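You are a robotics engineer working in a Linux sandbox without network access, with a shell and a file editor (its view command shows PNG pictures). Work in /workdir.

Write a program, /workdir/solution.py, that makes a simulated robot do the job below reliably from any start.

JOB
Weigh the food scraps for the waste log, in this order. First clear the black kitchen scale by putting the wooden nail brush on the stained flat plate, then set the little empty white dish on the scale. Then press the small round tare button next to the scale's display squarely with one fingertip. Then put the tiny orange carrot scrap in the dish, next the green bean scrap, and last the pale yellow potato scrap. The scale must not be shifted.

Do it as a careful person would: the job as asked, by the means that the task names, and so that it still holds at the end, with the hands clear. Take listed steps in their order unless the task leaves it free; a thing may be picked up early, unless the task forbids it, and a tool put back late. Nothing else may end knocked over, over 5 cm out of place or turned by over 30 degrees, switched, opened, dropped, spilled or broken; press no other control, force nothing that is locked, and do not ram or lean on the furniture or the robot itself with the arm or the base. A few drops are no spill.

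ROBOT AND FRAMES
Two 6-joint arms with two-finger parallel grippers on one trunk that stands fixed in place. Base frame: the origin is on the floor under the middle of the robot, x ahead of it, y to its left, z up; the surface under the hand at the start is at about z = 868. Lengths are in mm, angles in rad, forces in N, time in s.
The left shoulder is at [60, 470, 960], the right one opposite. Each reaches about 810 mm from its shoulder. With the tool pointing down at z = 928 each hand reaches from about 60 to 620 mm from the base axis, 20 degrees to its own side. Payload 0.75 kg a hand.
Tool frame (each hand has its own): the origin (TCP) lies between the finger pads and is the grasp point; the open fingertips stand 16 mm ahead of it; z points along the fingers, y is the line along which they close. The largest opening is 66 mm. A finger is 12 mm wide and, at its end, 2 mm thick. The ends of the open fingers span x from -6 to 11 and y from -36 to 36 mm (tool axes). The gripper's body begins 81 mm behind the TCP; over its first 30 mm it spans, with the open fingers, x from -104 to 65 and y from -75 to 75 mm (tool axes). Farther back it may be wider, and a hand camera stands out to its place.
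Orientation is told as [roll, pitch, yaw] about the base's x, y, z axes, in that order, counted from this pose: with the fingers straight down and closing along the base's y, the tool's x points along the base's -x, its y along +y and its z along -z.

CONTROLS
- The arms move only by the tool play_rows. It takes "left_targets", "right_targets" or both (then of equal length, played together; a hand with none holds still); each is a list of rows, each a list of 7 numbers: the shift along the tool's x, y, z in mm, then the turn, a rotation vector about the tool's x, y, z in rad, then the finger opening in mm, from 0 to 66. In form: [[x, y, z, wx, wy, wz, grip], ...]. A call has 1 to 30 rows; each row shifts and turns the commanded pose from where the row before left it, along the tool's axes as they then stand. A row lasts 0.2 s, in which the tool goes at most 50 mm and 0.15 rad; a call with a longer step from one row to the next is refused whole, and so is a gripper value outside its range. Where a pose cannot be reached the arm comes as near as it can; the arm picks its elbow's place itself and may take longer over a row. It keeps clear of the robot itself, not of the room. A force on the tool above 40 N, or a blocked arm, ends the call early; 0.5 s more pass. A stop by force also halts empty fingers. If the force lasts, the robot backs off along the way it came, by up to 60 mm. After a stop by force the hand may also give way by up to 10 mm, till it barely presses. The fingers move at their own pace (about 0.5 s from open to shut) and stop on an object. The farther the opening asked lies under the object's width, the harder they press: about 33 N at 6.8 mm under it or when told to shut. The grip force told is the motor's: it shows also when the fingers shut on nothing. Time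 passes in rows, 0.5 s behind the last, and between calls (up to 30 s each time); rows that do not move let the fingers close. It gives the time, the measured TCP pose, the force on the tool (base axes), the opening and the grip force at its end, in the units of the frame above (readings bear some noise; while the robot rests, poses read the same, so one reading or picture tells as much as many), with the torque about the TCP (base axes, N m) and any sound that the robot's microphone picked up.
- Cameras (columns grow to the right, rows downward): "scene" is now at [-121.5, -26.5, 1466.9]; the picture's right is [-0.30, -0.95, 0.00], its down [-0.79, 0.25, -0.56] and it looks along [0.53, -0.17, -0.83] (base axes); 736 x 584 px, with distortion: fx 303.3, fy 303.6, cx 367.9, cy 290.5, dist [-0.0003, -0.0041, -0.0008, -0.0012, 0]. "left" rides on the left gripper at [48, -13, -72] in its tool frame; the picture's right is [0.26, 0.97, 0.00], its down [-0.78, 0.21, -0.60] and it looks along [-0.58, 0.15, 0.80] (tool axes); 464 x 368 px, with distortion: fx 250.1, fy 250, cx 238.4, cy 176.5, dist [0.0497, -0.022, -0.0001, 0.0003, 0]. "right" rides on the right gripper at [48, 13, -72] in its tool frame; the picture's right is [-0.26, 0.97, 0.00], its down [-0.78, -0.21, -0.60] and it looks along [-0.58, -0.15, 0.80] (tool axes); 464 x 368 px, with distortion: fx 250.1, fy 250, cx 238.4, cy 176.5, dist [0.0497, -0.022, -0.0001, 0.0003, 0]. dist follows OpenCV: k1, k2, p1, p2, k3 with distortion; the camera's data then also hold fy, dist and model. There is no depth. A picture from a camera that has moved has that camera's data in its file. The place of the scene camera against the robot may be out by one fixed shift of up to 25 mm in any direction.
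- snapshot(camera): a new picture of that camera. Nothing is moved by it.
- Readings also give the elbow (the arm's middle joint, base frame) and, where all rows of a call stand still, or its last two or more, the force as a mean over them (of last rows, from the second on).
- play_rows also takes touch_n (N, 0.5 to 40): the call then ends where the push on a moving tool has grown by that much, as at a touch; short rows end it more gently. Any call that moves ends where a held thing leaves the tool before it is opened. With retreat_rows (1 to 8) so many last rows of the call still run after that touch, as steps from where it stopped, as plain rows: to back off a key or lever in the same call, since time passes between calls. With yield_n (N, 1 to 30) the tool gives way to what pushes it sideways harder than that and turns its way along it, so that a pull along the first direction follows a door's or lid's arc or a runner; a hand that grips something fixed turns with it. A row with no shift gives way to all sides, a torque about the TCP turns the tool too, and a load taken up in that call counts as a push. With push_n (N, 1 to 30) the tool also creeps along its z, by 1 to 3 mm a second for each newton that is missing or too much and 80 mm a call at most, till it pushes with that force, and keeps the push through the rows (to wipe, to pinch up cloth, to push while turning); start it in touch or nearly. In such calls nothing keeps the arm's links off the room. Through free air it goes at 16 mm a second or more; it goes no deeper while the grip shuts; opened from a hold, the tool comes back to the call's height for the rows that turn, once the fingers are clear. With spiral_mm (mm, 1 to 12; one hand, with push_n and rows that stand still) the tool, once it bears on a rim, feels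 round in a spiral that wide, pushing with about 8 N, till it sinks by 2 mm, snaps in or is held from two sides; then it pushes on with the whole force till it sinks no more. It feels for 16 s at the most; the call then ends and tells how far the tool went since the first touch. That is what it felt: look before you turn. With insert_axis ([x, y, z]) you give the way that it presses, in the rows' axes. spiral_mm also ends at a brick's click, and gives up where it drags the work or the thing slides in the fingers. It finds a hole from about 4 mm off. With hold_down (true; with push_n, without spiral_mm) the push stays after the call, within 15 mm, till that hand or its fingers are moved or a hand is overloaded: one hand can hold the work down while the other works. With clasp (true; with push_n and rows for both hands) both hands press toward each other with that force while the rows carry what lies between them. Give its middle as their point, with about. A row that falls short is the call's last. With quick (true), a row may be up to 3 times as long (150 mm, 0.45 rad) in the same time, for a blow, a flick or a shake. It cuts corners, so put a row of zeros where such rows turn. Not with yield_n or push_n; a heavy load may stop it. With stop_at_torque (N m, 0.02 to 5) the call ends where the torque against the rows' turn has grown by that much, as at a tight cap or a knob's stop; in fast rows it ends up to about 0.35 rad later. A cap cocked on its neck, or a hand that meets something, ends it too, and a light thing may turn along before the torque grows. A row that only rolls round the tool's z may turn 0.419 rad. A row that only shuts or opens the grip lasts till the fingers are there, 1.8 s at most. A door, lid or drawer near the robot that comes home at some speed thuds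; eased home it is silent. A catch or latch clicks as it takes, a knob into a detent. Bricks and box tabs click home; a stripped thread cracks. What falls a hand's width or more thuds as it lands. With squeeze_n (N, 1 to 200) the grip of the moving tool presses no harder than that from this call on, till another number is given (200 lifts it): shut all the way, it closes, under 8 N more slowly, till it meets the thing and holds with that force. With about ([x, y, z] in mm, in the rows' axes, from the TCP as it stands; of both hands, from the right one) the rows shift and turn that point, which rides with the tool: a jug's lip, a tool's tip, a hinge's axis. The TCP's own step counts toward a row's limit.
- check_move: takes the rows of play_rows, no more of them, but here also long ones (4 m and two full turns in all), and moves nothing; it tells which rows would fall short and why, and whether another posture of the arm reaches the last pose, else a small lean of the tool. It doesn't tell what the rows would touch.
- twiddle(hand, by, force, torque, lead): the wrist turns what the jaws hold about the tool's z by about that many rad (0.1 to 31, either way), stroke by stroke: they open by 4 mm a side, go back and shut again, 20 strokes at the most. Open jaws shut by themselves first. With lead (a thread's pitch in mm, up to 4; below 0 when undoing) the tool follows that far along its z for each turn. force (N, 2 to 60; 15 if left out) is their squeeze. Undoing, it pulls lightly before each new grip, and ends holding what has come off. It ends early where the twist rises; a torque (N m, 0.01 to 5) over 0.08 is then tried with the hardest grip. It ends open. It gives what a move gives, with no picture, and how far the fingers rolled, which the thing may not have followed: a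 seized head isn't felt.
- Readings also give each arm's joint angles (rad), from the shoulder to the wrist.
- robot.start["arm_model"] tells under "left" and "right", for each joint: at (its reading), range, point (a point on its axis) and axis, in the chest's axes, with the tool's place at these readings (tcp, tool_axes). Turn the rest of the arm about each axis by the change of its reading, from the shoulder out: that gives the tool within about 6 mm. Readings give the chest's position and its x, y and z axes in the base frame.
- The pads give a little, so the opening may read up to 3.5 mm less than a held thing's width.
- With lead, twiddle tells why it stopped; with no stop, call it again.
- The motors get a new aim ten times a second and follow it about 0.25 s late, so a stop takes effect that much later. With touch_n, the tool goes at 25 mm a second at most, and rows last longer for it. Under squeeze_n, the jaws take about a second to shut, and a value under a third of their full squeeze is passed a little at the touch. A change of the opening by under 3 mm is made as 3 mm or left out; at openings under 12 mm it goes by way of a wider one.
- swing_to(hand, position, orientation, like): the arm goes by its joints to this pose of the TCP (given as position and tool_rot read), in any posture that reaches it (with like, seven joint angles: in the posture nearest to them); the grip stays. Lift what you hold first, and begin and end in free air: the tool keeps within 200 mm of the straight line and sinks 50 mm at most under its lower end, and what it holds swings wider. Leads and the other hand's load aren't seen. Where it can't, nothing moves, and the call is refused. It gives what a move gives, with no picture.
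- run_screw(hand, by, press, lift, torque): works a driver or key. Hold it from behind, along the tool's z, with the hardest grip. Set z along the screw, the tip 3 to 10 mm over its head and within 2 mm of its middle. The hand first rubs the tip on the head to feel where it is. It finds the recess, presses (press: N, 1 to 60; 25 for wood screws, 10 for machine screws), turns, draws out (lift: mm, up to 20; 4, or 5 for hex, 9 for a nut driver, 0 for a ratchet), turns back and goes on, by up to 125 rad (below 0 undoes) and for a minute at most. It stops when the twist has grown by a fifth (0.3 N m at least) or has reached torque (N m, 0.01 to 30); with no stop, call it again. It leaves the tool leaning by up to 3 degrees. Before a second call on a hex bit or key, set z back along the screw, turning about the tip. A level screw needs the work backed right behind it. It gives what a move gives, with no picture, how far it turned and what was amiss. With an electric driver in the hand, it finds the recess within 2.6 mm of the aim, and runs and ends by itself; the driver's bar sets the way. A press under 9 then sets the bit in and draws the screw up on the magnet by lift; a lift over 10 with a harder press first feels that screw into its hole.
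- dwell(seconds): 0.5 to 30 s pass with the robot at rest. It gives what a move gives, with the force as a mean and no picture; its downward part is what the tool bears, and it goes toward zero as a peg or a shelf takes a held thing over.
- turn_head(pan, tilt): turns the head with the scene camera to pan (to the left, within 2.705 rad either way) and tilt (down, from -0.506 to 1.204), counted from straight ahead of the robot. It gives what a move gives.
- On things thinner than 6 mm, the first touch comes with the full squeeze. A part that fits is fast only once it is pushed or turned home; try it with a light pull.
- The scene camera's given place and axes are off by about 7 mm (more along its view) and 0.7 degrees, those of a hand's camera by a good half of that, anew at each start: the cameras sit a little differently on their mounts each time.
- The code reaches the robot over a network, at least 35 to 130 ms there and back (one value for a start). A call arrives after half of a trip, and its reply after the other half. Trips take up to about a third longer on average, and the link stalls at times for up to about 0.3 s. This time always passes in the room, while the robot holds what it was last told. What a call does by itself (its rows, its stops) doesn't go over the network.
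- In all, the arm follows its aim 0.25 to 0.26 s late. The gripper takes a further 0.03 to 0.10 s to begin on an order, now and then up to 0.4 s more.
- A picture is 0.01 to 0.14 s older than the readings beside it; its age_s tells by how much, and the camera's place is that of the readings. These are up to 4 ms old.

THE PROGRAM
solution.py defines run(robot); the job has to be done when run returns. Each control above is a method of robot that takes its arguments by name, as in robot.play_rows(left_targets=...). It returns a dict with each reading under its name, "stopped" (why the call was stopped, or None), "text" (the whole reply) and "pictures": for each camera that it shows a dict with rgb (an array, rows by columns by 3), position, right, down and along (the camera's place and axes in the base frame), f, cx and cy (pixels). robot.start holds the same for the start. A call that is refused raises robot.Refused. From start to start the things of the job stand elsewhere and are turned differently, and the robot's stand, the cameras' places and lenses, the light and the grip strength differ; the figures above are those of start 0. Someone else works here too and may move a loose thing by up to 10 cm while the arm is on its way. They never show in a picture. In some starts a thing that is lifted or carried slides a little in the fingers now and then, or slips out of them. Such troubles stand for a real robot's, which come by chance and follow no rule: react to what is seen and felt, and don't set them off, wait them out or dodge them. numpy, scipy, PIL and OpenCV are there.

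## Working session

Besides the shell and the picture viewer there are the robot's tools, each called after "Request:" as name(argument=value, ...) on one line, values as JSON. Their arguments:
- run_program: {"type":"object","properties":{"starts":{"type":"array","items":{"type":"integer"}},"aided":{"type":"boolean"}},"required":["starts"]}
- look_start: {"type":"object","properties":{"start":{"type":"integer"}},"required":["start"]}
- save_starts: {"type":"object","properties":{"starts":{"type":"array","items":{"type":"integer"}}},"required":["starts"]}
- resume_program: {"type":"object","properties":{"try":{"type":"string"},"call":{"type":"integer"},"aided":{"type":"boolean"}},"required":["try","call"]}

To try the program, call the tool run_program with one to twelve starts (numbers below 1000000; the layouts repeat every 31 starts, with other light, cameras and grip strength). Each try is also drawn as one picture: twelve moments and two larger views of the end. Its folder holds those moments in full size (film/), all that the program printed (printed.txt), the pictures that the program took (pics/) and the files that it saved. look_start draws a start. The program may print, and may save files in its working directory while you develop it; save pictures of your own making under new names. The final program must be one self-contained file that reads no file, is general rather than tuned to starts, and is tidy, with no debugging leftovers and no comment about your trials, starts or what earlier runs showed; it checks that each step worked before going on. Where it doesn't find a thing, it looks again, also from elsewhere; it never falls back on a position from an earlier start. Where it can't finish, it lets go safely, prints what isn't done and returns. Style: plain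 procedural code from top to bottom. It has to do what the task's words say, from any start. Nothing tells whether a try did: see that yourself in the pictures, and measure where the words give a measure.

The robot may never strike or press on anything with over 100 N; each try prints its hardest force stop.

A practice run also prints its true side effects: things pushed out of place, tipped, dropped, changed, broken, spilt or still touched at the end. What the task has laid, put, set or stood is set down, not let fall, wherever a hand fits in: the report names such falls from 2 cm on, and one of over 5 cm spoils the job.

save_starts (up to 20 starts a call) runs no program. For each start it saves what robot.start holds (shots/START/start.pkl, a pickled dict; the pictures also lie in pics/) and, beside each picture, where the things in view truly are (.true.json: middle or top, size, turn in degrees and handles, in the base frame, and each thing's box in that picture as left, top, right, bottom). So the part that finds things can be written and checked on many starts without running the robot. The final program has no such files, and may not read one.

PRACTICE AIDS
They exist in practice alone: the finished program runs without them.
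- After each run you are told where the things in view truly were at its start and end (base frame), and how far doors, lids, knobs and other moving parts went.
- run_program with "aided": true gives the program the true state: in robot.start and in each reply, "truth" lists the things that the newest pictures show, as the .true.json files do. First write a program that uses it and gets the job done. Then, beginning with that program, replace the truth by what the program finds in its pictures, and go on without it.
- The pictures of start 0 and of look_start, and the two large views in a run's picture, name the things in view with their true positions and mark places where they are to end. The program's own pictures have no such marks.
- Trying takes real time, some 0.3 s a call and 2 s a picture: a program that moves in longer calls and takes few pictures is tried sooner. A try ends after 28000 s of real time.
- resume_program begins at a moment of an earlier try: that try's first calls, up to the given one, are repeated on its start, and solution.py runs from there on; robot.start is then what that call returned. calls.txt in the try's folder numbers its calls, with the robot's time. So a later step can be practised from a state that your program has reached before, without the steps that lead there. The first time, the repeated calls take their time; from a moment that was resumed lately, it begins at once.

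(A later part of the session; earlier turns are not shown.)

```bash
cd /workdir && ls && ls runs | tail -20 && wc -l src/*.py && cat src/a_head.py
```

```text
brief.py
build.py
dump.py
dump2.py
ed.py
fd.py
fing.py
geo.py
jl.py
jl2.py
jl3.py
kin.py
lag.py
lib0.py
me.py
mont.py
mounts.pkl
pics
pnp.py
runs
shots
show.py
solution.py
src
src_old1
start0
t1.py
t_scene.py
tb.py
tv.py
v
wb.py
wfit.py
009_start7
009_start8
010_start3
010_start5
010_start8
011_start5
012_start1
012_start2
012_start5
012_start8
013_start0
013_start1
013_start26
013_start7
014_start12
014_start14
014_start25
014_start26
014_start29
014_start3
  107 src/a_head.py
  348 src/b_vision.py
  292 src/c_arms.py
  340 src/d_job.py
  298 src/e_rest.py
   45 src/z_debug.py
 1430 total
"""Weigh the food scraps: brush to the plate, dish on the scale, tare, then carrot, bean and potato.

The scene camera gives a map of the counter. Each hand camera is calibrated against its own fingers,
finds the arm's true lean and offset from the outlines of the scale and the dish, and guides every
grasp and the key press. Heights are confirmed by touch. Lengths are in mm, angles in rad.
"""
from types import SimpleNamespace

import cv2
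import numpy as np
from scipy.optimize import least_squares
from scipy.spatial.transform import Rotation

# The things of the job. Places on the scale count from its middle, x away from its display.
COUNTER_Z = 868.0
WORK_MIDDLE, WORK_SPAN = np.array([450.0, -20.0]), np.array([290.0, 600.0])
SCALE_LENGTH, SCALE_WIDTH, SCALE_TOP = 220.0, 170.0, COUNTER_Z + 18
PAN_PLACE = np.array([18.0, 0.0])
DISPLAY_PLACE, DISPLAY_SIZE = np.array([-86.0, 0.0]), np.array([24.0, 60.0])
BUTTON_PLACE, BUTTON_RADIUS, BUTTON_TOP = np.array([-86.0, -55.0]), 8.5, SCALE_TOP + 3
DISH_RADIUS, DISH_HEIGHT, DISH_FLOOR = 65.0, 29.0, 8.0
PLATE_RADIUS, PLATE_HEIGHT, PLATE_FLOOR = 100.0, 19.0, 6.0
BRUSH_LENGTH, BRUSH_WIDTH, BRUSH_HEIGHT, BRUSH_WOOD = 95.0, 36.0, 34.0, 18.0
TIMER_RADIUS, TIMER_HEIGHT = 33.0, 58.0
SCRAP_RADIUS, SCRAP_MIDDLE = 9.0, 3.0
SCRAP_HUES = {"carrot": (13, 30.5), "bean": (62, 105), "potato": (38, 56)}

# The hand, in tool axes: the middle and the ends of the fingertips' edge, and the open jaws.
TIP = np.array([3.5, 0.0, 16.0])
TIP_ENDS = np.array([[-1.4, 0.0, 16.0], [8.3, 0.0, 16.0]])
OPEN = 66.0
DOWN = np.diag([-1.0, 1.0, -1.0])
UP = np.array([0.0, 0.0, 1.0])


class Trouble(Exception):
    """A step cannot be finished."""


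# ---------------------------------------------------------------- geometry

def turn(vector):
    return Rotation.from_rotvec(vector).as_matrix()


def turn_vector(matrix):
    return Rotation.from_matrix(matrix).as_rotvec()


def heading(angle):
    return np.array([np.cos(angle), np.sin(angle)])


def bearing(vector):
    return np.arctan2(vector[1], vector[0])


def wrap(angle, period=2 * np.pi):
    return (angle + period / 2) % period - period / 2


def spin(points, angle):
    """Points of the plane, turned about the origin."""
    return np.asarray(points) @ np.array([heading(angle), heading(angle + np.pi / 2)])


def at_height(points, z):
    points = np.asarray(points, float)[..., :2]
    return np.concatenate([points, np.full(points.shape[:-1] + (1,), z)], axis=-1)


def distance(a, b):
    """Distance as seen from above."""
    return np.linalg.norm(np.asarray(a)[..., :2] - np.asarray(b)[..., :2], axis=-1)


def circle_outline(radius, count=90):
    normals = heading(np.linspace(0, 2 * np.pi, count, endpoint=False)).T
    return radius * normals, normals


def box_outline(length, width, corner, spacing):
    """Points and outward normals of a rectangle with round corners."""
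    points, normals = [], []
    for side, (depth, span) in enumerate([(length, width), (width, length)] * 2):
        half = span / 2 - corner
        along = np.linspace(-half, half, int(2 * half / spacing) + 1)
        arc = heading(np.linspace(0, np.pi / 2, 7)[1:-1]).T
        edge = np.vstack([np.c_[np.full(len(along), depth / 2), along],
                          [depth / 2 - corner, half] + corner * arc])
        points.append(spin(edge, side * np.pi / 2))
        normals.append(spin(np.vstack([np.tile([1.0, 0.0], (len(along), 1)), arc]), side * np.pi / 2))
    return np.vstack(points), np.vstack(normals)


def make_shape(outline, height, outside):
    """An outline at a height over its foot; outside is +1 if it is brighter around it, else -1."""
    return SimpleNamespace(points=outline[0], normals=outline[1], height=height, outside=outside)


SCALE = make_shape(box_outline(SCALE_LENGTH, SCALE_WIDTH, 20, 6), SCALE_TOP - COUNTER_Z, 1)
DISH = make_shape(circle_outline(DISH_RADIUS), DISH_HEIGHT, -1)
PLATE = make_shape(circle_outline(PLATE_RADIUS), PLATE_HEIGHT, -1)
BRUSH = make_shape(box_outline(BRUSH_LENGTH, BRUSH_WIDTH, 11, 40), BRUSH_HEIGHT, -1)
DISPLAY = make_shape(box_outline(*DISPLAY_SIZE, 0.5, 2), 0.0, -1)
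```

```bash
cd /workdir && cat src/c_arms.py
```

```text
# ---------------------------------------------------------------- the arms

JOINTS = [0, 1, 3, 4, 5, 6]
# Friction leaves each joint this far behind its command, by the way that it last turned.
# When the shoulder lifts, it lags the more the farther out the arm's weight hangs (rad per mm).
LAG_RISING = np.array([1.5, 8.5, 7.5, 2.5, 1.5, 2.0]) / 1000
LAG_FALLING = -np.array([2.5, 0.0, 7.0, 2.5, 4.5, 2.5]) / 1000
LAG_LIFTING = -np.array([0.0, 0.06, 0.0, 0.0, 0.0, 0.0]) / 1000
WRIST_BEHIND, WRIST_REACH = 200.0, 582.0
TRAVEL_Z = COUNTER_Z + 110


def tool_axes(yaw, slant=(0.0, 0.0)):
    """Fingers down, turned by yaw, then slanted so that they point along the level vector slant."""
    return turn([slant[1], -slant[0], 0]) @ turn(yaw * UP) @ DOWN


def yaw_and_slant(axes):
    level = axes[:2, 2]
    size = np.linalg.norm(level)
    slant = level * np.arctan2(size, -axes[2, 2]) / max(size, 1e-9)
    return bearing(turn([-slant[1], slant[0], 0]) @ -axes[:, 0]), slant


def read_pose(reply, hand):
    return (np.array(reply[hand + "_position"], float),
            Rotation.from_euler("xyz", reply[hand + "_tool_rot"]).as_matrix() @ DOWN)


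def make_arm(robot, hand):
    """An arm's state. Its pose and aim are as the motors read; lean and shift lead to the map."""
    model = robot.start["arm_model"][hand]
    chest = np.array(robot.start["chest position"], float)
    position, axes = read_pose(robot.start, hand)
    camera, camera_axes = camera_pose(robot.start["pictures"][hand])
    mount = (axes.T @ (camera - position), axes.T @ camera_axes)
    arm = SimpleNamespace(robot=robot, hand=hand, model=model, chest=chest, shoulder=chest + model["point"][1],
                          aim=(position, axes), opening=OPEN, told_mount=mount, mount=mount,
                          lean=np.zeros(3), shift=np.zeros(3))
    take_readings(arm, robot.start)
    return arm


def take_readings(arm, reply):
    arm.pose = read_pose(reply, arm.hand)
    arm.joints = np.array(reply[arm.hand + "_joint angles"], float)[JOINTS]
    arm.width = reply[arm.hand + "_grip_width"]
    arm.push = reply[arm.hand + "_contact_force"][2]


def outward(arm, place):
    """The direction from the arm's shoulder to a place on the map."""
    return bearing(np.asarray(place)[:2] - arm.shift[:2] - arm.shoulder[:2])


def lean_at(arm, position):
    """The tool's lean against its reading; it turns with the arm about the shoulder."""
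    return turn(turn(outward(arm, position) * UP) @ arm.lean)


def to_map(arm, position, axes):
    return position + arm.shift, lean_at(arm, position + arm.shift) @ axes


def to_readings(arm, position, axes):
    return position - arm.shift, lean_at(arm, position).T @ axes


def tool_pose(arm):
    return to_map(arm, *arm.pose)


def spare_reach(arm, position, axes):
    """How much farther the wrist could go from the shoulder at this pose; below 0 it is out of reach."""
    position, axes = to_readings(arm, position, axes)
    return WRIST_REACH - np.linalg.norm(position - WRIST_BEHIND * axes[:, 2] - arm.shoulder)


def within_reach(arm, position, axes):
    """The pose's position, drawn in toward the shoulder as far as the arm needs."""
    position = np.array(position, float)
    for _ in range(80):
        if spare_reach(arm, position, axes) >= 0:
            break
        position[:2] -= 5 * heading(outward(arm, position))
    return position


def pose_of_joints(arm, joints):
    """The tool's pose at these joint angles, and its Jacobian."""
    rotation, offset, hinges = np.eye(3), arm.chest, []
    for index, angle in zip(JOINTS, joints):
        axis, point = np.array(arm.model["axis"][index]), np.array(arm.model["point"][index])
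        hinges.append((rotation @ axis, rotation @ point + offset))
        step = turn(axis / np.linalg.norm(axis) * (angle - arm.model["at"][index]))
        rotation, offset = rotation @ step, offset + rotation @ (point - step @ point)
    position = rotation @ arm.model["tcp"] + offset
    jacobian = np.array([np.r_[np.cross(axis, position - point), axis] for axis, point in hinges]).T
    return position, rotation @ Rotation.from_matrix(np.transpose(arm.model["tool_axes"])).as_matrix(), jacobian


def joints_of_pose(arm, position, axes, joints):
    weights = np.array([1, 1, 1, 300, 300, 300])
    for _ in range(30):
        here, here_axes, jacobian = pose_of_joints(arm, joints)
        miss = weights * np.r_[position - here, turn_vector(axes @ here_axes.T)]
        if np.abs(miss).max() < 0.02:
            break
        jacobian = weights[:, None] * jacobian
        step = np.linalg.solve(jacobian.T @ jacobian + 25 * np.eye(6), jacobian.T @ miss)
        joints = joints + step / max(1, np.abs(step).max() / 0.3)
    return joints


def pose_between(arm, start, end, share):
    """Blends two poses by way of an arc about the shoulder, along which each joint turns one way."""
    ends = []
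    for position, axes in (start, end):
        way, (yaw, slant) = bearing(position - arm.shoulder), yaw_and_slant(axes)
        ends.append(np.r_[way, distance(position, arm.shoulder), position[2], wrap(yaw - way), spin(slant, -way)])
    way, radius, z, roll, *slant = ends[0] + share * (ends[1] - ends[0])
    return at_height(arm.shoulder[:2] + radius * heading(way), z), tool_axes(way + roll, spin(slant, way))


def commands_to(arm, goal, pace):
    """Commanded poses that ease the tool to the goal, each joint's lag allowed for all along the way."""
    marks = [pose_between(arm, arm.pose, goal, share) for share in np.linspace(0, 1, 5)]
    length = sum(np.linalg.norm(b[0] - a[0]) for a, b in zip(marks, marks[1:]))
    sweep = sum(np.linalg.norm(turn_vector(b[1] @ a[1].T)) for a, b in zip(marks, marks[1:]))
    count = int(1.6 * max(length / pace, sweep / 0.11)) + 2
    joints = resting = joints_of_pose(arm, *arm.pose, arm.joints)
    lag = felt = joints_of_pose(arm, *arm.aim, joints) - joints
    commands = []
    for share in (1 - np.cos(np.linspace(0, np.pi, count + 1)[1:])) / 2:
        position, axes = pose_between(arm, arm.pose, goal, share)
        joints = joints_of_pose(arm, position, axes, joints)
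        rising, falling = LAG_RISING, LAG_FALLING + LAG_LIFTING * distance(position - 120 * axes[:, 2], arm.shoulder)
        if length + 200 * sweep < 90:
            known = np.clip(felt, 1.7 * falling - 0.004, 1.7 * rising + 0.004)
            rising = np.where(known > 0.3 * rising, known, rising)
            falling = np.where(known < 0.7 * falling, known, falling)
        turning = np.abs(joints - resting) > 0.002
        lag = np.where(turning, np.where(joints > resting, rising, falling), np.clip(lag, falling, rising))
        resting = np.where(turning, joints, resting)
        (here, here_axes, _), (ahead, ahead_axes, _) = pose_of_joints(arm, joints), pose_of_joints(arm, joints + lag)
        commands.append((position + ahead - here, ahead_axes @ here_axes.T @ axes))
    return commands + commands[-1:]


def play(arm, poses, **options):
    """Plays rows through the commanded poses; tells whether the arm got to the last one."""
    steps, (last, last_axes) = [], arm.aim
    for position, axes in poses:
        shift, twist = position - last, turn_vector(last_axes.T @ axes)
        parts = int(max(np.linalg.norm(shift) / 49, np.linalg.norm(twist) / 0.147)) + 1
        for _ in range(parts):
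            row = np.r_[last_axes.T @ shift / parts, twist / parts, arm.opening].tolist()
            last, last_axes = last + shift / parts, last_axes @ turn(twist / parts)
            steps.append((row, (last, last_axes)))
    for first in range(0, len(steps), 30):
        rows, aims = zip(*steps[first:first + 30])
        reply = arm.robot.play_rows(**{arm.hand + "_targets": list(rows)}, **options)
        fell_short = "short by" in reply["text"]
        if reply["stopped"]:
            arm.aim = read_pose(reply, arm.hand)
        else:
            arm.aim = commands_to(arm, read_pose(reply, arm.hand), 40.0)[-1] if fell_short else aims[-1]
        take_readings(arm, reply)
        log('play', arm.hand, len(rows), arm.aim[0], arm.pose[0] - arm.aim[0], reply[arm.hand + '_contact_force'], arm.width, reply['stopped'] or '', level=0 if reply['stopped'] or 'short' in reply['text'] or 'sound' in reply['text'] or 'heard' in reply['text'] else 2, extra=reply['text'])  #DBG
        record(arm, rows, reply)  #DBG
        if reply["stopped"] or fell_short:
            return False
    return True


def move(arm, position, axes, pace=40.0):
    """Eases the tool to a pose on the map, at most pace mm a row; tells whether it got through."""
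    goal = to_readings(arm, position, axes)
    for _ in range(3):
        if not play(arm, commands_to(arm, goal, pace)):
            return False
        if distance(arm.pose[0], goal[0]) < 5:
            break
    log('moved', arm.hand, _sys._getframe(1).f_code.co_name, position, 'err', arm.pose[0] - goal[0], np.degrees(turn_vector(arm.pose[1] @ goal[1].T)), 'tries', _ + 1, level=1)  #DBG
    return True


def rise(arm, z, pace=25.0):
    """Lifts the TCP to at least this height; the soft arm may need a second go."""
    for _ in range(3):
        position, axes = tool_pose(arm)
        if position[2] > z - 4:
            break
        if not move(arm, within_reach(arm, at_height(position, z), axes), axes, pace):
            return False
    return True


def travel(arm, position, axes):
    """Takes the empty hand up, across and down to a pose."""
    if distance(tool_pose(arm)[0], position) > 40:
        above = within_reach(arm, at_height(position, TRAVEL_Z), axes)
        if not rise(arm, TRAVEL_Z, 40.0) or (position[2] < TRAVEL_Z and not move(arm, above, axes)):
            return False
    return move(arm, position, axes)


def park(arm):
    """Takes the hand out of the scene camera's way, beside its shoulder."""
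    home = arm.shoulder + [200, 0.1 * arm.shoulder[1], 160] + arm.shift
    for lift in (40, 80, 120):
        if np.linalg.norm(tool_pose(arm)[0] - home) < 30:
            return
        rise(arm, TRAVEL_Z + lift, 40.0)
        move(arm, home, tool_axes(0.0))


def set_jaws(arm, opening, squeeze=200.0):
    if opening != arm.opening:
        arm.opening = opening
        play(arm, [arm.aim] * 3, squeeze_n=squeeze)


def holds(arm):
    return arm.opening == 0 and arm.width > 0.7


def feel_down(arm, highest, lowest, step=1.5):
    """Sinks in small steps till the tool meets something, as expected between two heights of the TCP.

    Friction also stalls the arm for a moment, so above the highest only a clear push counts as a touch.
    """
    heights, free_push = [arm.pose[0][2]], np.inf
    while tool_pose(arm)[0][2] > lowest:
        if not play(arm, [(arm.aim[0] - step * UP, arm.aim[1])]):
            return True
        heights.append(arm.pose[0][2])
        trailing = arm.pose[0][2] - arm.aim[0][2]
        if heights[-2] - heights[-1] > 0.8 * step:
            free_push = arm.push
        stalled = trailing > 6 and len(heights) > 3 and heights[-4] - heights[-1] < 0.6 * step
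        pushing = trailing > 6 and arm.push > free_push + 8
        if trailing > 19 or pushing or (stalled and tool_pose(arm)[0][2] < highest):
            log('touch', arm.hand, 'at %.1f in' % tool_pose(arm)[0][2], highest, lowest, 'steps', -np.diff(heights)[-8:], 'trail', trailing, 'push', arm.push, free_push)  #DBG
            return True
    log('no touch', arm.hand, tool_pose(arm)[0][2], 'steps', -np.diff(heights)[-8:])  #DBG
    return False


def ease_off(arm):
    """Takes back the part of the command that presses on what the tool has met."""
    play(arm, [(at_height(arm.aim[0], arm.pose[0][2] - 1), arm.aim[1])])


def carry(arm, position, axes, pace):
    """Lifts the load to a pose's height and takes it across; tells whether it got there, still held."""
    for higher in (0, 20):
        goal = within_reach(arm, position + higher * UP, axes)
        arrived = rise(arm, goal[2], 12.0) and holds(arm) and move(arm, goal, axes, pace)
        if arrived or not holds(arm):
            return holds(arm)
    return False


def set_down(arm, rest_z, leeway):
    """Lowers the load till it bears on something, which is expected with the TCP at rest_z."""
    position, axes = tool_pose(arm)
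    if position[2] > rest_z + 18:
        move(arm, at_height(position, rest_z + 14), axes, 8.0)
    if holds(arm) and feel_down(arm, rest_z + 9, rest_z - leeway):
        ease_off(arm)


def let_go(arm, opening, back):
    """Opens the jaws and draws the fingers straight back."""
    set_jaws(arm, opening)
    position, axes = tool_pose(arm)
    move(arm, position - back * axes[:, 2] + 8 * UP, axes, 15.0)


def hand_view(arm):
    """A new picture from the hand's camera, placed on the map."""
    picture = arm.robot.snapshot(camera=arm.hand)["pictures"][arm.hand]
    camera, camera_axes = camera_pose(picture)
    axes = camera_axes @ arm.told_mount[1].T
    position, axes = to_map(arm, camera - axes @ arm.told_mount[0], axes)
    view = make_view(picture, position + axes @ arm.mount[0], axes @ arm.mount[1], position)
    hide_fingers(view, arm.mount, arm.width)
    keep(view, arm.hand)  #DBG
    return view
```

```bash
cd /workdir && cat src/e_rest.py
```

```text
# ---------------------------------------------------------------- the tare button

def fingertip_pose(place, yaw, height):
    """The upright tool's pose that has its left fingertip, the jaws open, so far over the button."""
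    axes = tool_axes(yaw)
    return at_height(place, BUTTON_TOP + height) - axes @ (TIP + [0, OPEN / 2 + 1, 0]), axes


def reads_zero(job, arm):
    """Whether the display shows a single digit, as against the dish's three; None if it is not legible."""
    middle = on_scale(job, DISPLAY_PLACE)
    for height, back, turned in ((85, 5, 0.0), (110, 25, 0.5), (110, -15, -0.5), (130, 0, 1.0)):
        width = text_width(look_from(arm, middle, height, back, job.scale.yaw + turned), middle, job.scale.yaw)
        log('text', width)  #DBG
        if width is not None:
            return width < 0.58 * DISPLAY_SIZE[1]
    return None


def press_button(job, arm, yaw, firmness):
    """Steers one fingertip over the button by sight, then presses it straight down."""
    place = on_scale(job, BUTTON_PLACE)
    if not travel(arm, *fingertip_pose(place, yaw, 65)):
        return False
    for height in (30, 11):
        place = find_button(hand_view(arm), place, job.scale.yaw)
        log('button', place is not None and err('kitchen scale tare button', place))  #DBG
        if place is None or not move(arm, *fingertip_pose(place, yaw, height), 12.0):
            return False
    touch = fingertip_pose(place, yaw, 0)[0]
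    log('button off', tool_pose(arm)[0] - touch)  #DBG
    met = distance(tool_pose(arm)[0], touch) < 4 and feel_down(arm, touch[2] + 6, touch[2] - 14)
    if met:
        play(arm, [(arm.aim[0] - firmness * UP, arm.aim[1])] * 2)
    log('pressed', tool_pose(arm)[0] - touch, arm.push)  #DBG
    hand_view(arm); log('button now', TRUE['now'].get('kitchen scale tare button', {}).get('now'))  #DBG
    move(arm, *fingertip_pose(place, yaw, 45), 10.0)
    return met


def tare(job):
    button = on_scale(job, BUTTON_PLACE)
    arm = nearest_arm(job, button)
    make_room(job, arm)
    set_jaws(arm, OPEN)
    firmness = 2.0
    for turned in (0.0, -0.4, 0.3, -0.8, 0.0, -0.4):
        if press_button(job, arm, job.scale.yaw + turned, firmness):
            if reads_zero(job, arm):
                return
            firmness += 2.5
        else:
            register(job, arm)
    raise Trouble("the display does not show zero")


# ---------------------------------------------------------------- the scraps go in the dish

SCRAP_JAWS, RELEASE_JAWS, SCRAP_SQUEEZE = 28.0, 22.0, 4.0
SPOT_BEARINGS = {"carrot": np.pi / 3, "bean": -np.pi / 3, "potato": np.pi}


def pinch_pose(place, z, yaw, slant):
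    """The tool's pose that has a scrap at this place between the very tips, their lowest point at z."""
    axes = tool_axes(yaw, slant * heading(yaw))
    position = at_height(place - (axes @ (TIP + [7 * slant, 0, 0]))[:2], z)
    return position - (TIP_ENDS @ axes[2]).min() * UP, axes


def scrap_posts(scraps):
    return [(scrap.place, SCRAP_RADIUS, scrap.foot + 3 * SCRAP_MIDDLE) for scrap in scraps]


def crockery_posts(job):
    return [(job.dish.place, DISH_RADIUS, job.dish.foot + DISH_HEIGHT),
            (job.plate.place, PLATE_RADIUS, COUNTER_Z + PLATE_HEIGHT)]


def plan_pinch(job, arm, scrap, others):
    """The best way for this arm to pinch the scrap: across it, upright, in reach and clear of the rest."""
    posts = crockery_posts(job) + scrap_posts(others)
    plans = []
    for roll in np.radians(np.arange(-120, 121, 15)):
        yaw = outward(arm, scrap.place) + roll
        askew = abs(wrap(yaw - scrap.yaw, np.pi))
        for slant in np.radians([0, 10, 20, 28, 35, 42, -10, -20]):
            position, axes = pinch_pose(scrap.place, scrap.foot, yaw, slant)
            reach = spare_reach(arm, position + 45 * UP, axes)
            room = clearance(job, position, axes, SCRAP_JAWS, posts, scale=scrap.foot < SCALE_TOP)
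            merit = (min(reach, 0) * 5 + min(reach, 40) * 0.1 + min(room, 4) * 6 + min(room, 12)
                     - 6 * askew ** 2 - 22 * abs(slant) - 1.5 * abs(roll))
            plans.append(SimpleNamespace(yaw=yaw, slant=slant, reach=reach, room=room, merit=merit))
    return max(plans, key=lambda plan: plan.merit)


def plan_release(job, arm, kind):
    """The scrap's own spot in the dish, counted from the dish's middle, and the tool's best slant there."""
    wall = [(job.dish.place + (DISH_RADIUS - 8) * heading(angle), 8.0, job.dish.foot + DISH_HEIGHT)
            for angle in np.linspace(0, 2 * np.pi, 28, endpoint=False)]
    spot = 16 * heading(outward(nearest_arm(job, job.dish.place), job.dish.place) + SPOT_BEARINGS[kind])
    yaw = outward(arm, job.dish.place)
    plans = []
    for slant in np.radians([0, 10, 20, 28, 35, 40, 45]):
        position, axes = pinch_pose(job.dish.place + spot, job.dish.foot + DISH_FLOOR, yaw, slant)
        reach = spare_reach(arm, position + 35 * UP, axes)
        room = clearance(job, position, axes, RELEASE_JAWS, wall, scale=False)
        merit = min(reach, 0) * 5 + min(reach, 40) * 0.1 + min(room, 4) * 6 + min(room, 12) - 20 * slant
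        plans.append(SimpleNamespace(spot=spot, yaw=yaw, slant=slant, reach=reach, room=room, merit=merit))
    return max(plans, key=lambda plan: plan.merit)


def in_dish(job, scrap):
    return distance(scrap.place, job.dish.place) < DISH_RADIUS - 10


def plan_scrap(job, scrap, scraps):
    others = [other for other in scraps if other is not scrap]
    plans = [SimpleNamespace(arm=arm, kind=scrap.kind, pinch=plan_pinch(job, arm, scrap, others),
                             release=plan_release(job, arm, scrap.kind)) for arm in job.arms]
    plan = max(plans, key=lambda plan: plan.pinch.merit + plan.release.merit)
    if min(plan.pinch.reach, plan.release.reach) < -25:
        raise Trouble(f"the {scrap.kind} scrap is out of reach")
    return plan


def tips_height(arm):
    position, axes = tool_pose(arm)
    return position[2] + (TIP_ENDS @ axes[2]).min()


def straddle_scrap(job, plan, scrap):
    """Closes in on the scrap by sight and feels for the top it lies on; returns the scrap as then seen."""
    arm, yaw, slant = plan.arm, plan.pinch.yaw, plan.pinch.slant
    position, axes = pinch_pose(scrap.place, scrap.foot, yaw, slant)
    if not travel(arm, position + 13 * UP - 62 * axes[:, 2], axes):
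        return None
    for back in (20, 0):
        view = hand_view(arm)
        seen = spot_scrap(job, view, plan.kind, scrap.place, 32)
        log('scrap seen', back, seen and (err(plan.kind + ' scrap', seen.place), seen.size, seen.hue, seen.strength))  #DBG
        if seen is None:
            return None
        position, axes = pinch_pose(seen.place, seen.foot, yaw, slant)
        if not move(arm, position + 13 * UP - back * axes[:, 2], axes, 12.0):
            return None
    if not feel_down(arm, position[2] + 8, position[2] - 14):
        return None
    height_fix = np.clip(seen.foot - tips_height(arm), -12, 14) * UP
    log('z fix', height_fix[2], arm.shift[2])  #DBG
    arm.shift = arm.shift + height_fix
    ease_off(arm)
    return spot_scrap(job, corrected(view, np.zeros(3), height_fix), plan.kind, seen.place, 32)


def take_scrap(job, plan, scrap):
    """Pinches the scrap gently once it lies between the fingertips; tells whether it is held."""
    arm, yaw, slant = plan.arm, plan.pinch.yaw, plan.pinch.slant
    set_jaws(arm, SCRAP_JAWS)
    for _ in range(3):
        scrap = straddle_scrap(job, plan, scrap)
        close_up = scrap and spot_scrap(job, hand_view(arm), plan.kind, scrap.place, 25)
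        if close_up is None:
            return False
        along, across = (spin((pinch_pose(seen.place, seen.foot, yaw, slant)[0] - tool_pose(arm)[0])[:2], -yaw)
                         for seen in (scrap, close_up))
        log('off', along, across, close_up.size)  #DBG
        if abs(along[0]) < 3.2 and abs(across[1]) < 5:
            set_jaws(arm, 0.0, SCRAP_SQUEEZE)
            log('pinch', arm.width); hand_view(arm)  #DBG
            return 2.5 < arm.width < 20
        rise(arm, tool_pose(arm)[0][2] + 16, 12.0)
    return False


def carry_height(job, plan):
    """The least height of the fingertips at which the scrap gets over the dish's rim and past the timer."""
    release, (start, start_axes) = plan.release, tool_pose(plan.arm)
    for z in job.dish.foot + DISH_HEIGHT + np.arange(17, 42, 4):
        lifted = start + (z - tips_height(plan.arm)) * UP, start_axes
        end = pinch_pose(job.dish.place + release.spot, z, release.yaw, release.slant)
        if all(clearance(job, *pose_between(plan.arm, lifted, end, share), SCRAP_JAWS) > 13
               for share in np.linspace(0, 1, 12)):
            break
    return z


def put_scrap(job, plan):
    """Carries the scrap over the dish, checks by sight where the dish is, and sets the scrap down in it."""
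    arm, release, dish = plan.arm, plan.release, job.dish
    taken_from = tool_pose(arm)
    z = carry_height(job, plan)
    log('carry z', z)  #DBG
    if carry(arm, *pinch_pose(dish.place + release.spot, z, release.yaw, release.slant), 25.0):
        dish = find_outline(hand_view(arm), DISH, dish.foot, dish.place, 30, lean_doubt=0.008, share=0.2)
        log('dish under', dish and (dish.place - job.dish.place, dish.share, dish.rise))  #DBG
        dish = dish or spot_dish(job, scene_view(job))
        if dish is not None and distance(dish.place, job.dish.place) < 25:
            position, axes = pinch_pose(dish.place + release.spot, dish.foot + DISH_FLOOR, release.yaw, release.slant)
            if move(arm, position + 12 * UP, axes, 8.0):
                set_down(arm, position[2], 10)
                log('release at', tool_pose(arm)[0] - position, arm.width, 'spot', release.spot); hand_view(arm)  #DBG
                return
    if holds(arm) and carry(arm, taken_from[0] + (z - COUNTER_Z) * UP, taken_from[1], 25.0):
        set_down(arm, taken_from[0][2], 10)


def seen_in_dish(job, arm):
    """The kinds of scrap that the hand's camera shows in the dish."""
    view = look_from(arm, job.dish.place, 150, 28)
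    scraps = [scrap for scrap in spot_scraps(job, view, job.dish.place, DISH_RADIUS) if in_dish(job, scrap)]
    log('in dish', [(s.kind, s.place - job.dish.place, round(float(s.hue)), round(float(s.strength), 2)) for s in scraps], 'true', [np.subtract(TRUE['now'][s.kind + ' scrap']['centre'], TRUE['now']['tablet dish']['centre'])[:2] for s in scraps if s.kind + ' scrap' in TRUE['now']])  #DBG
    return {scrap.kind for scrap in scraps}


def weigh_scrap(job, kind):
    last_place = None
    for _ in range(8):
        set_dish(job)
        scraps = search(job, lambda view: spot_scrap(job, view, kind) and spot_scraps(job, view),
                        kind + " scrap", last_place)
        scrap = next(scrap for scrap in scraps if scrap.kind == kind)
        log('scraps', kind, [(s.kind, err(s.kind + ' scrap', s.place), round(float(s.strength), 2)) for s in scraps])  #DBG
        if in_dish(job, scrap):
            return
        last_place = scrap.place
        plan = plan_scrap(job, scrap, scraps)
        log('scrap plan', plan.arm.hand, np.degrees([plan.pinch.yaw, scrap.yaw, plan.pinch.slant, plan.release.slant]), 'reach', plan.pinch.reach, plan.release.reach, 'room', plan.pinch.room, plan.release.room)  #DBG
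        make_room(job, plan.arm)
        taken = take_scrap(job, plan, scrap)
        if taken:
            put_scrap(job, plan)
        set_jaws(plan.arm, RELEASE_JAWS if taken else SCRAP_JAWS)
        rise(plan.arm, TRAVEL_Z, 12.0)
        if taken and kind in seen_in_dish(job, plan.arm):
            return
    raise Trouble(f"the {kind} scrap does not get into the dish")


# ---------------------------------------------------------------- the whole job

def get_ready(job):
    for arm in job.arms:
        park(arm)
    map_scale(job)
    job.timer = find_timer(scene_view(job))
    for arm in job.arms:
        calibrate_camera(job, arm)
        register(job, arm)
        park(arm)


def check_all(job):
    """Goes over the result once more and mends what no longer holds."""
    clear_scale(job)
    set_dish(job)
    arm = nearest_arm(job, job.dish.place)
    make_room(job, arm)
    inside = seen_in_dish(job, arm)
    for kind in SCRAP_HUES:
        if kind not in inside:
            weigh_scrap(job, kind)


def withdraw(arm):
    """Sets down whatever the hand still holds, and takes it clear."""
    try:
        if holds(arm):
            if feel_down(arm, SCALE_TOP + 60, COUNTER_Z, 2.5):
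                ease_off(arm)
            let_go(arm, min(arm.width + 16, OPEN), 50.0)
        park(arm)
    except arm.robot.Refused as refusal:
        print(f"The {arm.hand} arm could not be withdrawn: {refusal}")


def run(robot):
    job = SimpleNamespace(robot=robot, arms=[make_arm(robot, hand) for hand in ("left", "right")],
                          scene_shift=np.zeros(3), scale=None, plate=None, dish=None, timer=None)
    undone = ["brush on the plate", "dish on the scale", "tare",
              *(kind + " scrap in the dish" for kind in SCRAP_HUES), "last check"]
    try:
        get_ready(job)
        clear_scale(job)
        undone.pop(0)
        set_dish(job)
        undone.pop(0)
        tare(job)
        undone.pop(0)
        for kind in SCRAP_HUES:
            weigh_scrap(job, kind)
            undone.pop(0)
        check_all(job)
        print("Done: the brush is on the plate, the scale is tared and the three scraps are in the dish.")
    except (Trouble, robot.Refused) as problem:
        print(f"Stopped: {problem}. Not done: {', '.join(undone)}.")
    for arm in job.arms:
        withdraw(arm)
    scene_view(job); log('END', str({k: (v.get('centre'), v.get('tilt')) for k, v in TRUE['now'].items()}), level=1)  #DBG
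```

```bash
cd /workdir && cat src/d_job.py
```

```text
# ---------------------------------------------------------------- the map of the counter

def on_scale(job, offset):
    return job.scale.place + spin(offset, job.scale.yaw)


def foot_at(job, place):
    """The height of what a thing at this place would rest on."""
    if job.dish is not None and distance(place, job.dish.place) < DISH_RADIUS - 3:
        return job.dish.foot + DISH_FLOOR
    if (np.abs(spin(place - job.scale.place, -job.scale.yaw)) < [SCALE_LENGTH / 2, SCALE_WIDTH / 2]).all():
        return SCALE_TOP
    if job.plate is not None and distance(place, job.plate.place) < PLATE_RADIUS:
        return COUNTER_Z + PLATE_FLOOR
    return COUNTER_Z


def scene_view(job):
    picture = job.robot.snapshot(camera="scene")["pictures"]["scene"]
    view = corrected(make_view(picture, *camera_pose(picture)), np.zeros(3), job.scene_shift)
    keep(view, 'scene')  #DBG
    return view


def map_scale(job):
    """Finds the scale, whose known size also corrects the scene camera's height."""
    for pan, tilt in ((0.0, 0.9), (0.3, 0.8), (-0.3, 0.8), (0.0, 1.1)):
        job.robot.turn_head(pan=pan, tilt=tilt)
        job.scale = find_outline(scene_view(job), SCALE, COUNTER_Z, WORK_MIDDLE, WORK_SPAN,
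                                 np.radians(np.arange(-60, 61, 3)), height_doubt=20.0)
        if job.scale is not None:
            job.scene_shift = job.scale.rise * UP
            log('scale', job.scale.place, np.degrees(job.scale.yaw), job.scale.rise, job.scale.quality)  #DBG
            anchor(job)  #DBG
            return
    raise Trouble("the scale was not found")


def look_from(arm, place, height, back, yaw=None):
    """Brings the hand's camera over the counter so that it sees the place ahead of the fingertips."""
    yaw = 0.5 * outward(arm, place) if yaw is None else yaw
    axes = tool_axes(yaw)
    travel(arm, within_reach(arm, at_height(place[:2] - back * heading(yaw), COUNTER_Z + height), axes), axes)
    set_jaws(arm, OPEN)
    return hand_view(arm)


def calibrate_camera(job, arm):
    """Finds how the hand's camera sits on its mount, from the fingers against the bright counter."""
    side = np.sign(arm.shoulder[1])
    best = 0.0
    for ahead, aside, height in ((30, 230, 130), (90, 200, 110), (0, 290, 110), (120, 270, 150)):
        place = job.scale.place + [ahead, side * aside]
        travel(arm, within_reach(arm, at_height(place, COUNTER_Z + height), tool_axes(0.0)), tool_axes(0.0))
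        picture = arm.robot.snapshot(camera=arm.hand)["pictures"][arm.hand]
        view, quality = fit_mount(make_view(picture, *arm.told_mount), arm.width)
        log('mount', arm.hand, quality, view.position - arm.told_mount[0], np.degrees(turn_vector(view.axes @ arm.told_mount[1].T)))  #DBG
        if quality > best:
            best, arm.mount = quality, (view.position, view.axes)
        if best > 0.85:
            break
    if best < 0.5:
        raise Trouble(f"the {arm.hand} camera does not show its fingers clearly")


def adopt(arm, fit, shift=(0.0, 0.0)):
    """Takes over the lean and height that an outline's fit has shown for this arm."""
    arm.lean = arm.lean + turn(-outward(arm, tool_pose(arm)[0]) * UP) @ fit.lean
    arm.shift = arm.shift + [shift[0], shift[1], fit.rise]
    log('adopt', arm.hand, 'q %.2f share %.2f' % (fit.quality, fit.share), 'lean', np.degrees(arm.lean), 'shift', arm.shift, 'vs truth', arm.shift + TRUE['offset'], 'dyaw', np.degrees(fit.yaw))  #DBG


def register(job, arm):
    """Ties the arm to the map by a look at the scale."""
    for height, back, turned in ((190, 75, 0.0), (160, 60, 0.5), (210, 100, -0.5), (170, 40, 1.0)):
        yaw = outward(arm, job.scale.place)
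        view = look_from(arm, job.scale.place, height, back, (0.5 + turned) * yaw)
        fit = find_outline(view, SCALE, COUNTER_Z, job.scale.place, 70,
                           job.scale.yaw + np.radians(np.arange(-8, 9, 2)), 0.06, 10.0)
        if fit is not None and fit.share > 0.4:
            adopt(arm, fit, job.scale.place - fit.place)
            return
    raise Trouble(f"the {arm.hand} camera does not find the scale")


def search(job, find, what, near=None):
    """Looks for a thing with the scene camera, then with the hands' cameras, first near a likely place."""
    for arm in job.arms:
        park(arm)
    found = find(scene_view(job))
    places = [np.array([ahead, job.scale.place[1] + aside])
              for aside in (-230, 230, 0, -400, 400) for ahead in (400, 280, 520)]
    for place in ([] if near is None else [near]) + places:
        if found is not None:
            break
        arm = nearest_arm(job, place)
        make_room(job, arm)
        found = find(look_from(arm, place, 200, 50))
    if found is None:
        raise Trouble(f"the {what} was not found")
    return found


def nearest_arm(job, place):
    return min(job.arms, key=lambda arm: distance(arm.shoulder, place))


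def make_room(job, arm):
    for other in job.arms:
        if other is not arm:
            park(other)


def spot_plate(job, view):
    return find_outline(view, PLATE, COUNTER_Z, WORK_MIDDLE, WORK_SPAN, lean_doubt=0.004)


def spot_dish(job, view):
    dish = find_outline(view, DISH, COUNTER_Z, WORK_MIDDLE, WORK_SPAN, lean_doubt=0.004)
    if dish is not None and (np.abs(spin(dish.place - job.scale.place, -job.scale.yaw))
                             < [SCALE_LENGTH / 2, SCALE_WIDTH / 2]).all():
        return find_outline(view, DISH, SCALE_TOP, dish.place, 40, lean_doubt=0.004)
    return dish


def spot_brush(job, view, middle=WORK_MIDDLE, span=WORK_SPAN):
    return find_brush(view, lambda place: foot_at(job, place), middle, span)


def spot_scraps(job, view, middle=WORK_MIDDLE, span=WORK_SPAN):
    """The scraps in a view, leaving out the plate with its stains."""
    return [scrap for scrap in find_scraps(view, lambda place: foot_at(job, place), middle, span)
            if distance(scrap.place, job.plate.place) > PLATE_RADIUS]


def spot_scrap(job, view, kind, middle=WORK_MIDDLE, span=WORK_SPAN):
    return next((scrap for scrap in spot_scraps(job, view, middle, span) if scrap.kind == kind), None)


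# ---------------------------------------------------------------- room for the hand

def hand_points(opening):
    """Points on the fingers, the camera and the underside of the gripper's body, in tool axes."""
    points = []
    for back in np.arange(0, 81, 8.0):
        taper = min(back, 55)
        inner, outer = 0.1 * taper, 2.5 + 0.5 * taper
        front, rear = 9 + (0.2 * back if back < 36 else 19), -2 - 0.36 * taper
        for side in (-1, 1):
            points += [[x, side * (opening / 2 + y), TIP[2] - back]
                       for x in (rear, (rear + front) / 2, front) for y in (inner, (inner + outer) / 2, outer)]
    points += [[x, y, -62] for x in (36, 65) for y in (-25, 0, 25)]
    points += [[x, y, -81] for x in (-40, 0, 40) for y in np.linspace(-75, 75, 7)]
    points += [[x, y, -90] for x in (-104, -70) for y in (-25, 0, 25)]
    return np.array(points)


def clearance(job, position, axes, opening, posts=(), scale=True):
    """The gap between the hand at a pose and the scale, the timer and posts (place, radius, top)."""
    points = position + hand_points(opening) @ axes.T
    posts = list(posts) + ([] if job.timer is None else [(job.timer, TIMER_RADIUS, COUNTER_Z + TIMER_HEIGHT)])
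    beside = [(distance(points, place) - radius, top) for place, radius, top in posts]
    if scale:
        local = np.abs(spin(points[:, :2] - job.scale.place, -job.scale.yaw)) - [SCALE_LENGTH / 2, SCALE_WIDTH / 2]
        beside.append((local.max(axis=1), SCALE_TOP))
    return min((np.maximum(gap, points[:, 2] - top).min() for gap, top in beside), default=100.0)


# ---------------------------------------------------------------- the brush goes on the plate

def brush_grip(brush, yaw, slant, off_middle):
    """The tool's pose on the brush's back, slanted along its length so as to reach the far plate."""
    place = brush.place - off_middle * heading(yaw)
    return at_height(place, brush.foot + BRUSH_HEIGHT - 3), tool_axes(yaw, slant * heading(yaw))


def brush_on_plate(arm, plate, short):
    yaw = outward(arm, plate.place)
    return SimpleNamespace(place=plate.place - short * heading(yaw), yaw=yaw, foot=COUNTER_Z + PLATE_FLOOR)


def plan_brush(job, brush):
    """The arm and the least slant with which both the brush and the plate are in reach."""
    for slant, off_middle, short in ([(angle, 4, 0) for angle in np.radians([15, 20, 25, 30, 35])]
                                     + [(np.radians(40), 8 + 2 * k, 3 * k) for k in range(6)]
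                                     + [(np.radians(44), 20, 15 + 5 * k) for k in range(5)]):
        plans = []
        for arm in job.arms:
            way = outward(arm, brush.place)
            yaw = way + wrap(brush.yaw - way, np.pi)
            goal = brush_on_plate(arm, job.plate, short)
            poses = brush_grip(brush, yaw, slant, off_middle), brush_grip(goal, goal.yaw, slant, off_middle)
            spare = min(spare_reach(arm, position + 30 * UP, axes) for position, axes in poses)
            plans.append(SimpleNamespace(arm=arm, yaw=yaw, slant=slant, off_middle=off_middle, spare=spare))
        plan = max(plans, key=lambda plan: plan.spare)
        if plan.spare > 0:
            return plan
    raise Trouble("the brush or the plate is out of reach")


def take_brush(job, plan, brush):
    """Closes in on the brush by sight and grips its back; tells whether it is held."""
    arm = plan.arm
    set_jaws(arm, OPEN)
    position, axes = brush_grip(brush, plan.yaw, plan.slant, plan.off_middle)
    if not travel(arm, position - 85 * axes[:, 2], axes):
        return False
    for back in (45, 0):
        seen = spot_brush(job, hand_view(arm), brush.place, 60)
        log('brush seen', seen and (err('nail brush', seen.place), np.degrees(seen.yaw), seen.foot, seen.overlap))  #DBG
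        if seen is None or distance(seen.place, brush.place) > 30 or abs(wrap(seen.yaw - plan.yaw, np.pi)) > 0.35:
            return False
        brush = seen
        position, axes = brush_grip(brush, plan.yaw + wrap(brush.yaw - plan.yaw, np.pi), plan.slant, plan.off_middle)
        if not move(arm, position - back * axes[:, 2], axes, 15.0):
            return False
    hand_view(arm)  #DBG
    set_jaws(arm, 0.0, 25.0)
    log('brush grip', arm.width, tool_pose(arm)[0] - position)  #DBG
    plan.grip_height = tool_pose(arm)[0][2] - brush.foot
    return BRUSH_WIDTH - 8 < arm.width < BRUSH_WIDTH + 6


def put_brush(job, plan):
    arm = plan.arm
    goal = brush_on_plate(arm, job.plate, 0)
    position, axes = brush_grip(goal, goal.yaw, plan.slant, plan.off_middle)
    carry(arm, at_height(position, SCALE_TOP + 26 + plan.grip_height), axes, 20.0)
    hand_view(arm); scene_view(job)  #DBG
    if holds(arm):
        set_down(arm, foot_at(job, tool_pose(arm)[0][:2]) + plan.grip_height, 25)
    hand_view(arm)  #DBG


def clear_scale(job):
    for _ in range(8):
        job.plate = search(job, lambda view: spot_plate(job, view), "plate")
        brush = search(job, lambda view: spot_brush(job, view), "brush")
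        log('plate', err('used plate', job.plate.place), 'brush', err('nail brush', brush.place), 'apart', distance(brush.place, job.plate.place))  #DBG
        if distance(brush.place, job.plate.place) < 55:
            return
        plan = plan_brush(job, brush)
        log('brush plan', plan.arm.hand, np.degrees([plan.yaw, plan.slant]), plan.off_middle, plan.spare)  #DBG
        make_room(job, plan.arm)
        if take_brush(job, plan, brush):
            put_brush(job, plan)
        let_go(plan.arm, OPEN, 60.0)
    raise Trouble("the brush does not stay on the plate")


# ---------------------------------------------------------------- the dish goes on the scale

DISH_WALL_SLANT = np.radians(27)
DISH_JAWS = 34.0


def dish_grip(place, foot, way, hand_side):
    """The tool's pose astride the dish's wall, pointing down the wall and along the direction way."""
    axes = tool_axes(way + hand_side * np.pi / 2, DISH_WALL_SLANT * heading(way))
    rim = at_height(place - (DISH_RADIUS - 1.5) * heading(way), foot + DISH_HEIGHT)
    return rim - axes @ [TIP[0], 0, 2], axes


def plan_dish(job, dish):
    """The arm, and the side of the rim, with the most reach and room to spare."""
    pan = on_scale(job, PAN_PLACE)
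    plans = []
    for arm in job.arms:
        side = np.sign(arm.shoulder[1])
        position, axes = dish_grip(pan, SCALE_TOP, outward(arm, pan), side)
        spare = spare_reach(arm, position + 20 * UP, axes)
        for swing in np.radians([0, 20, -20, 40, -40, 60, -60]):
            way = outward(arm, dish.place) + swing
            position, axes = dish_grip(dish.place, dish.foot, way, side)
            room = clearance(job, position, axes, DISH_JAWS, [(job.plate.place, PLATE_RADIUS, COUNTER_Z + PLATE_HEIGHT)])
            reach = min(spare, spare_reach(arm, position + 45 * UP, axes))
            plans.append(SimpleNamespace(arm=arm, way=way, side=side, reach=reach,
                                         merit=min(reach, 30) + 3 * min(room, 12) - 5 * abs(swing) + 0.02 * reach))
    plan = max(plans, key=lambda plan: plan.merit)
    if plan.reach < -20:
        raise Trouble("the dish or the scale is out of reach")
    return plan


def take_dish(job, plan, dish):
    """Closes in on the dish by sight and grips its wall; tells whether it is held."""
    arm = plan.arm
    set_jaws(arm, DISH_JAWS)
    position, axes = dish_grip(dish.place, dish.foot, plan.way, plan.side)
    if not travel(arm, position - 110 * axes[:, 2] + 25 * axes[:, 0], axes):
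        return False
    seen = find_outline(hand_view(arm), DISH, dish.foot, dish.place, 50, lean_doubt=0.03, height_doubt=6.0)
    log('dish seen', seen and (err('tablet dish', seen.place), seen.share))  #DBG
    if seen is None or distance(seen.place, dish.place) > 30:
        return False
    dish = seen
    adopt(arm, dish)
    position, axes = dish_grip(dish.place, dish.foot, plan.way, plan.side)
    if not move(arm, position - 40 * axes[:, 2], axes, 12.0):
        return False
    seen = find_outline(hand_view(arm), DISH, dish.foot, dish.place, 50, lean_doubt=0.008, share=0.17)
    log('dish still', seen and (seen.place - dish.place, seen.share))  #DBG
    if seen is None or distance(seen.place, dish.place) > 11:
        return False
    if not move(arm, position - 5 * axes[:, 2], axes, 12.0) or feel_down(arm, position[2], position[2] + 1):
        return False
    hand_view(arm)  #DBG
    set_jaws(arm, 0.0)
    log('dish grip', arm.width, (tool_pose(arm)[0] - position) @ axes)  #DBG
    plan.hold = (tool_pose(arm)[0] - at_height(dish.place, dish.foot), axes)
    return holds(arm) and arm.width < 14


def put_dish(job, plan):
    arm, (offset, axes) = plan.arm, plan.hold
    pan = on_scale(job, PAN_PLACE)
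    swing = turn(wrap(outward(arm, pan) - plan.way) * UP)
    carry(arm, at_height(pan, SCALE_TOP + 32) + swing @ offset, swing @ axes, 18.0)
    hand_view(arm); scene_view(job); log('dish carried', TRUE['now'].get('tablet dish'))  #DBG
    if holds(arm):
        over_scale = distance(tool_pose(arm)[0] - swing @ offset, pan) < SCALE_LENGTH / 2
        set_down(arm, (SCALE_TOP if over_scale else COUNTER_Z) + offset[2], 3)
    hand_view(arm); log('dish set', TRUE['now'].get('tablet dish'))  #DBG


def set_dish(job):
    for _ in range(8):
        job.dish = search(job, lambda view: spot_dish(job, view), "dish", job.dish and job.dish.place)
        log('dish', err('tablet dish', job.dish.place), job.dish.foot, 'off pan', distance(job.dish.place, on_scale(job, PAN_PLACE)))  #DBG
        if distance(job.dish.place, on_scale(job, PAN_PLACE)) < 24:
            return
        plan = plan_dish(job, job.dish)
        log('dish plan', plan.arm.hand, np.degrees(plan.way), plan.reach)  #DBG
        make_room(job, plan.arm)
        if take_dish(job, plan, job.dish):
            put_dish(job, plan)
        let_go(plan.arm, 22.0, 50.0)
    raise Trouble("the dish does not stay on the scale")
```

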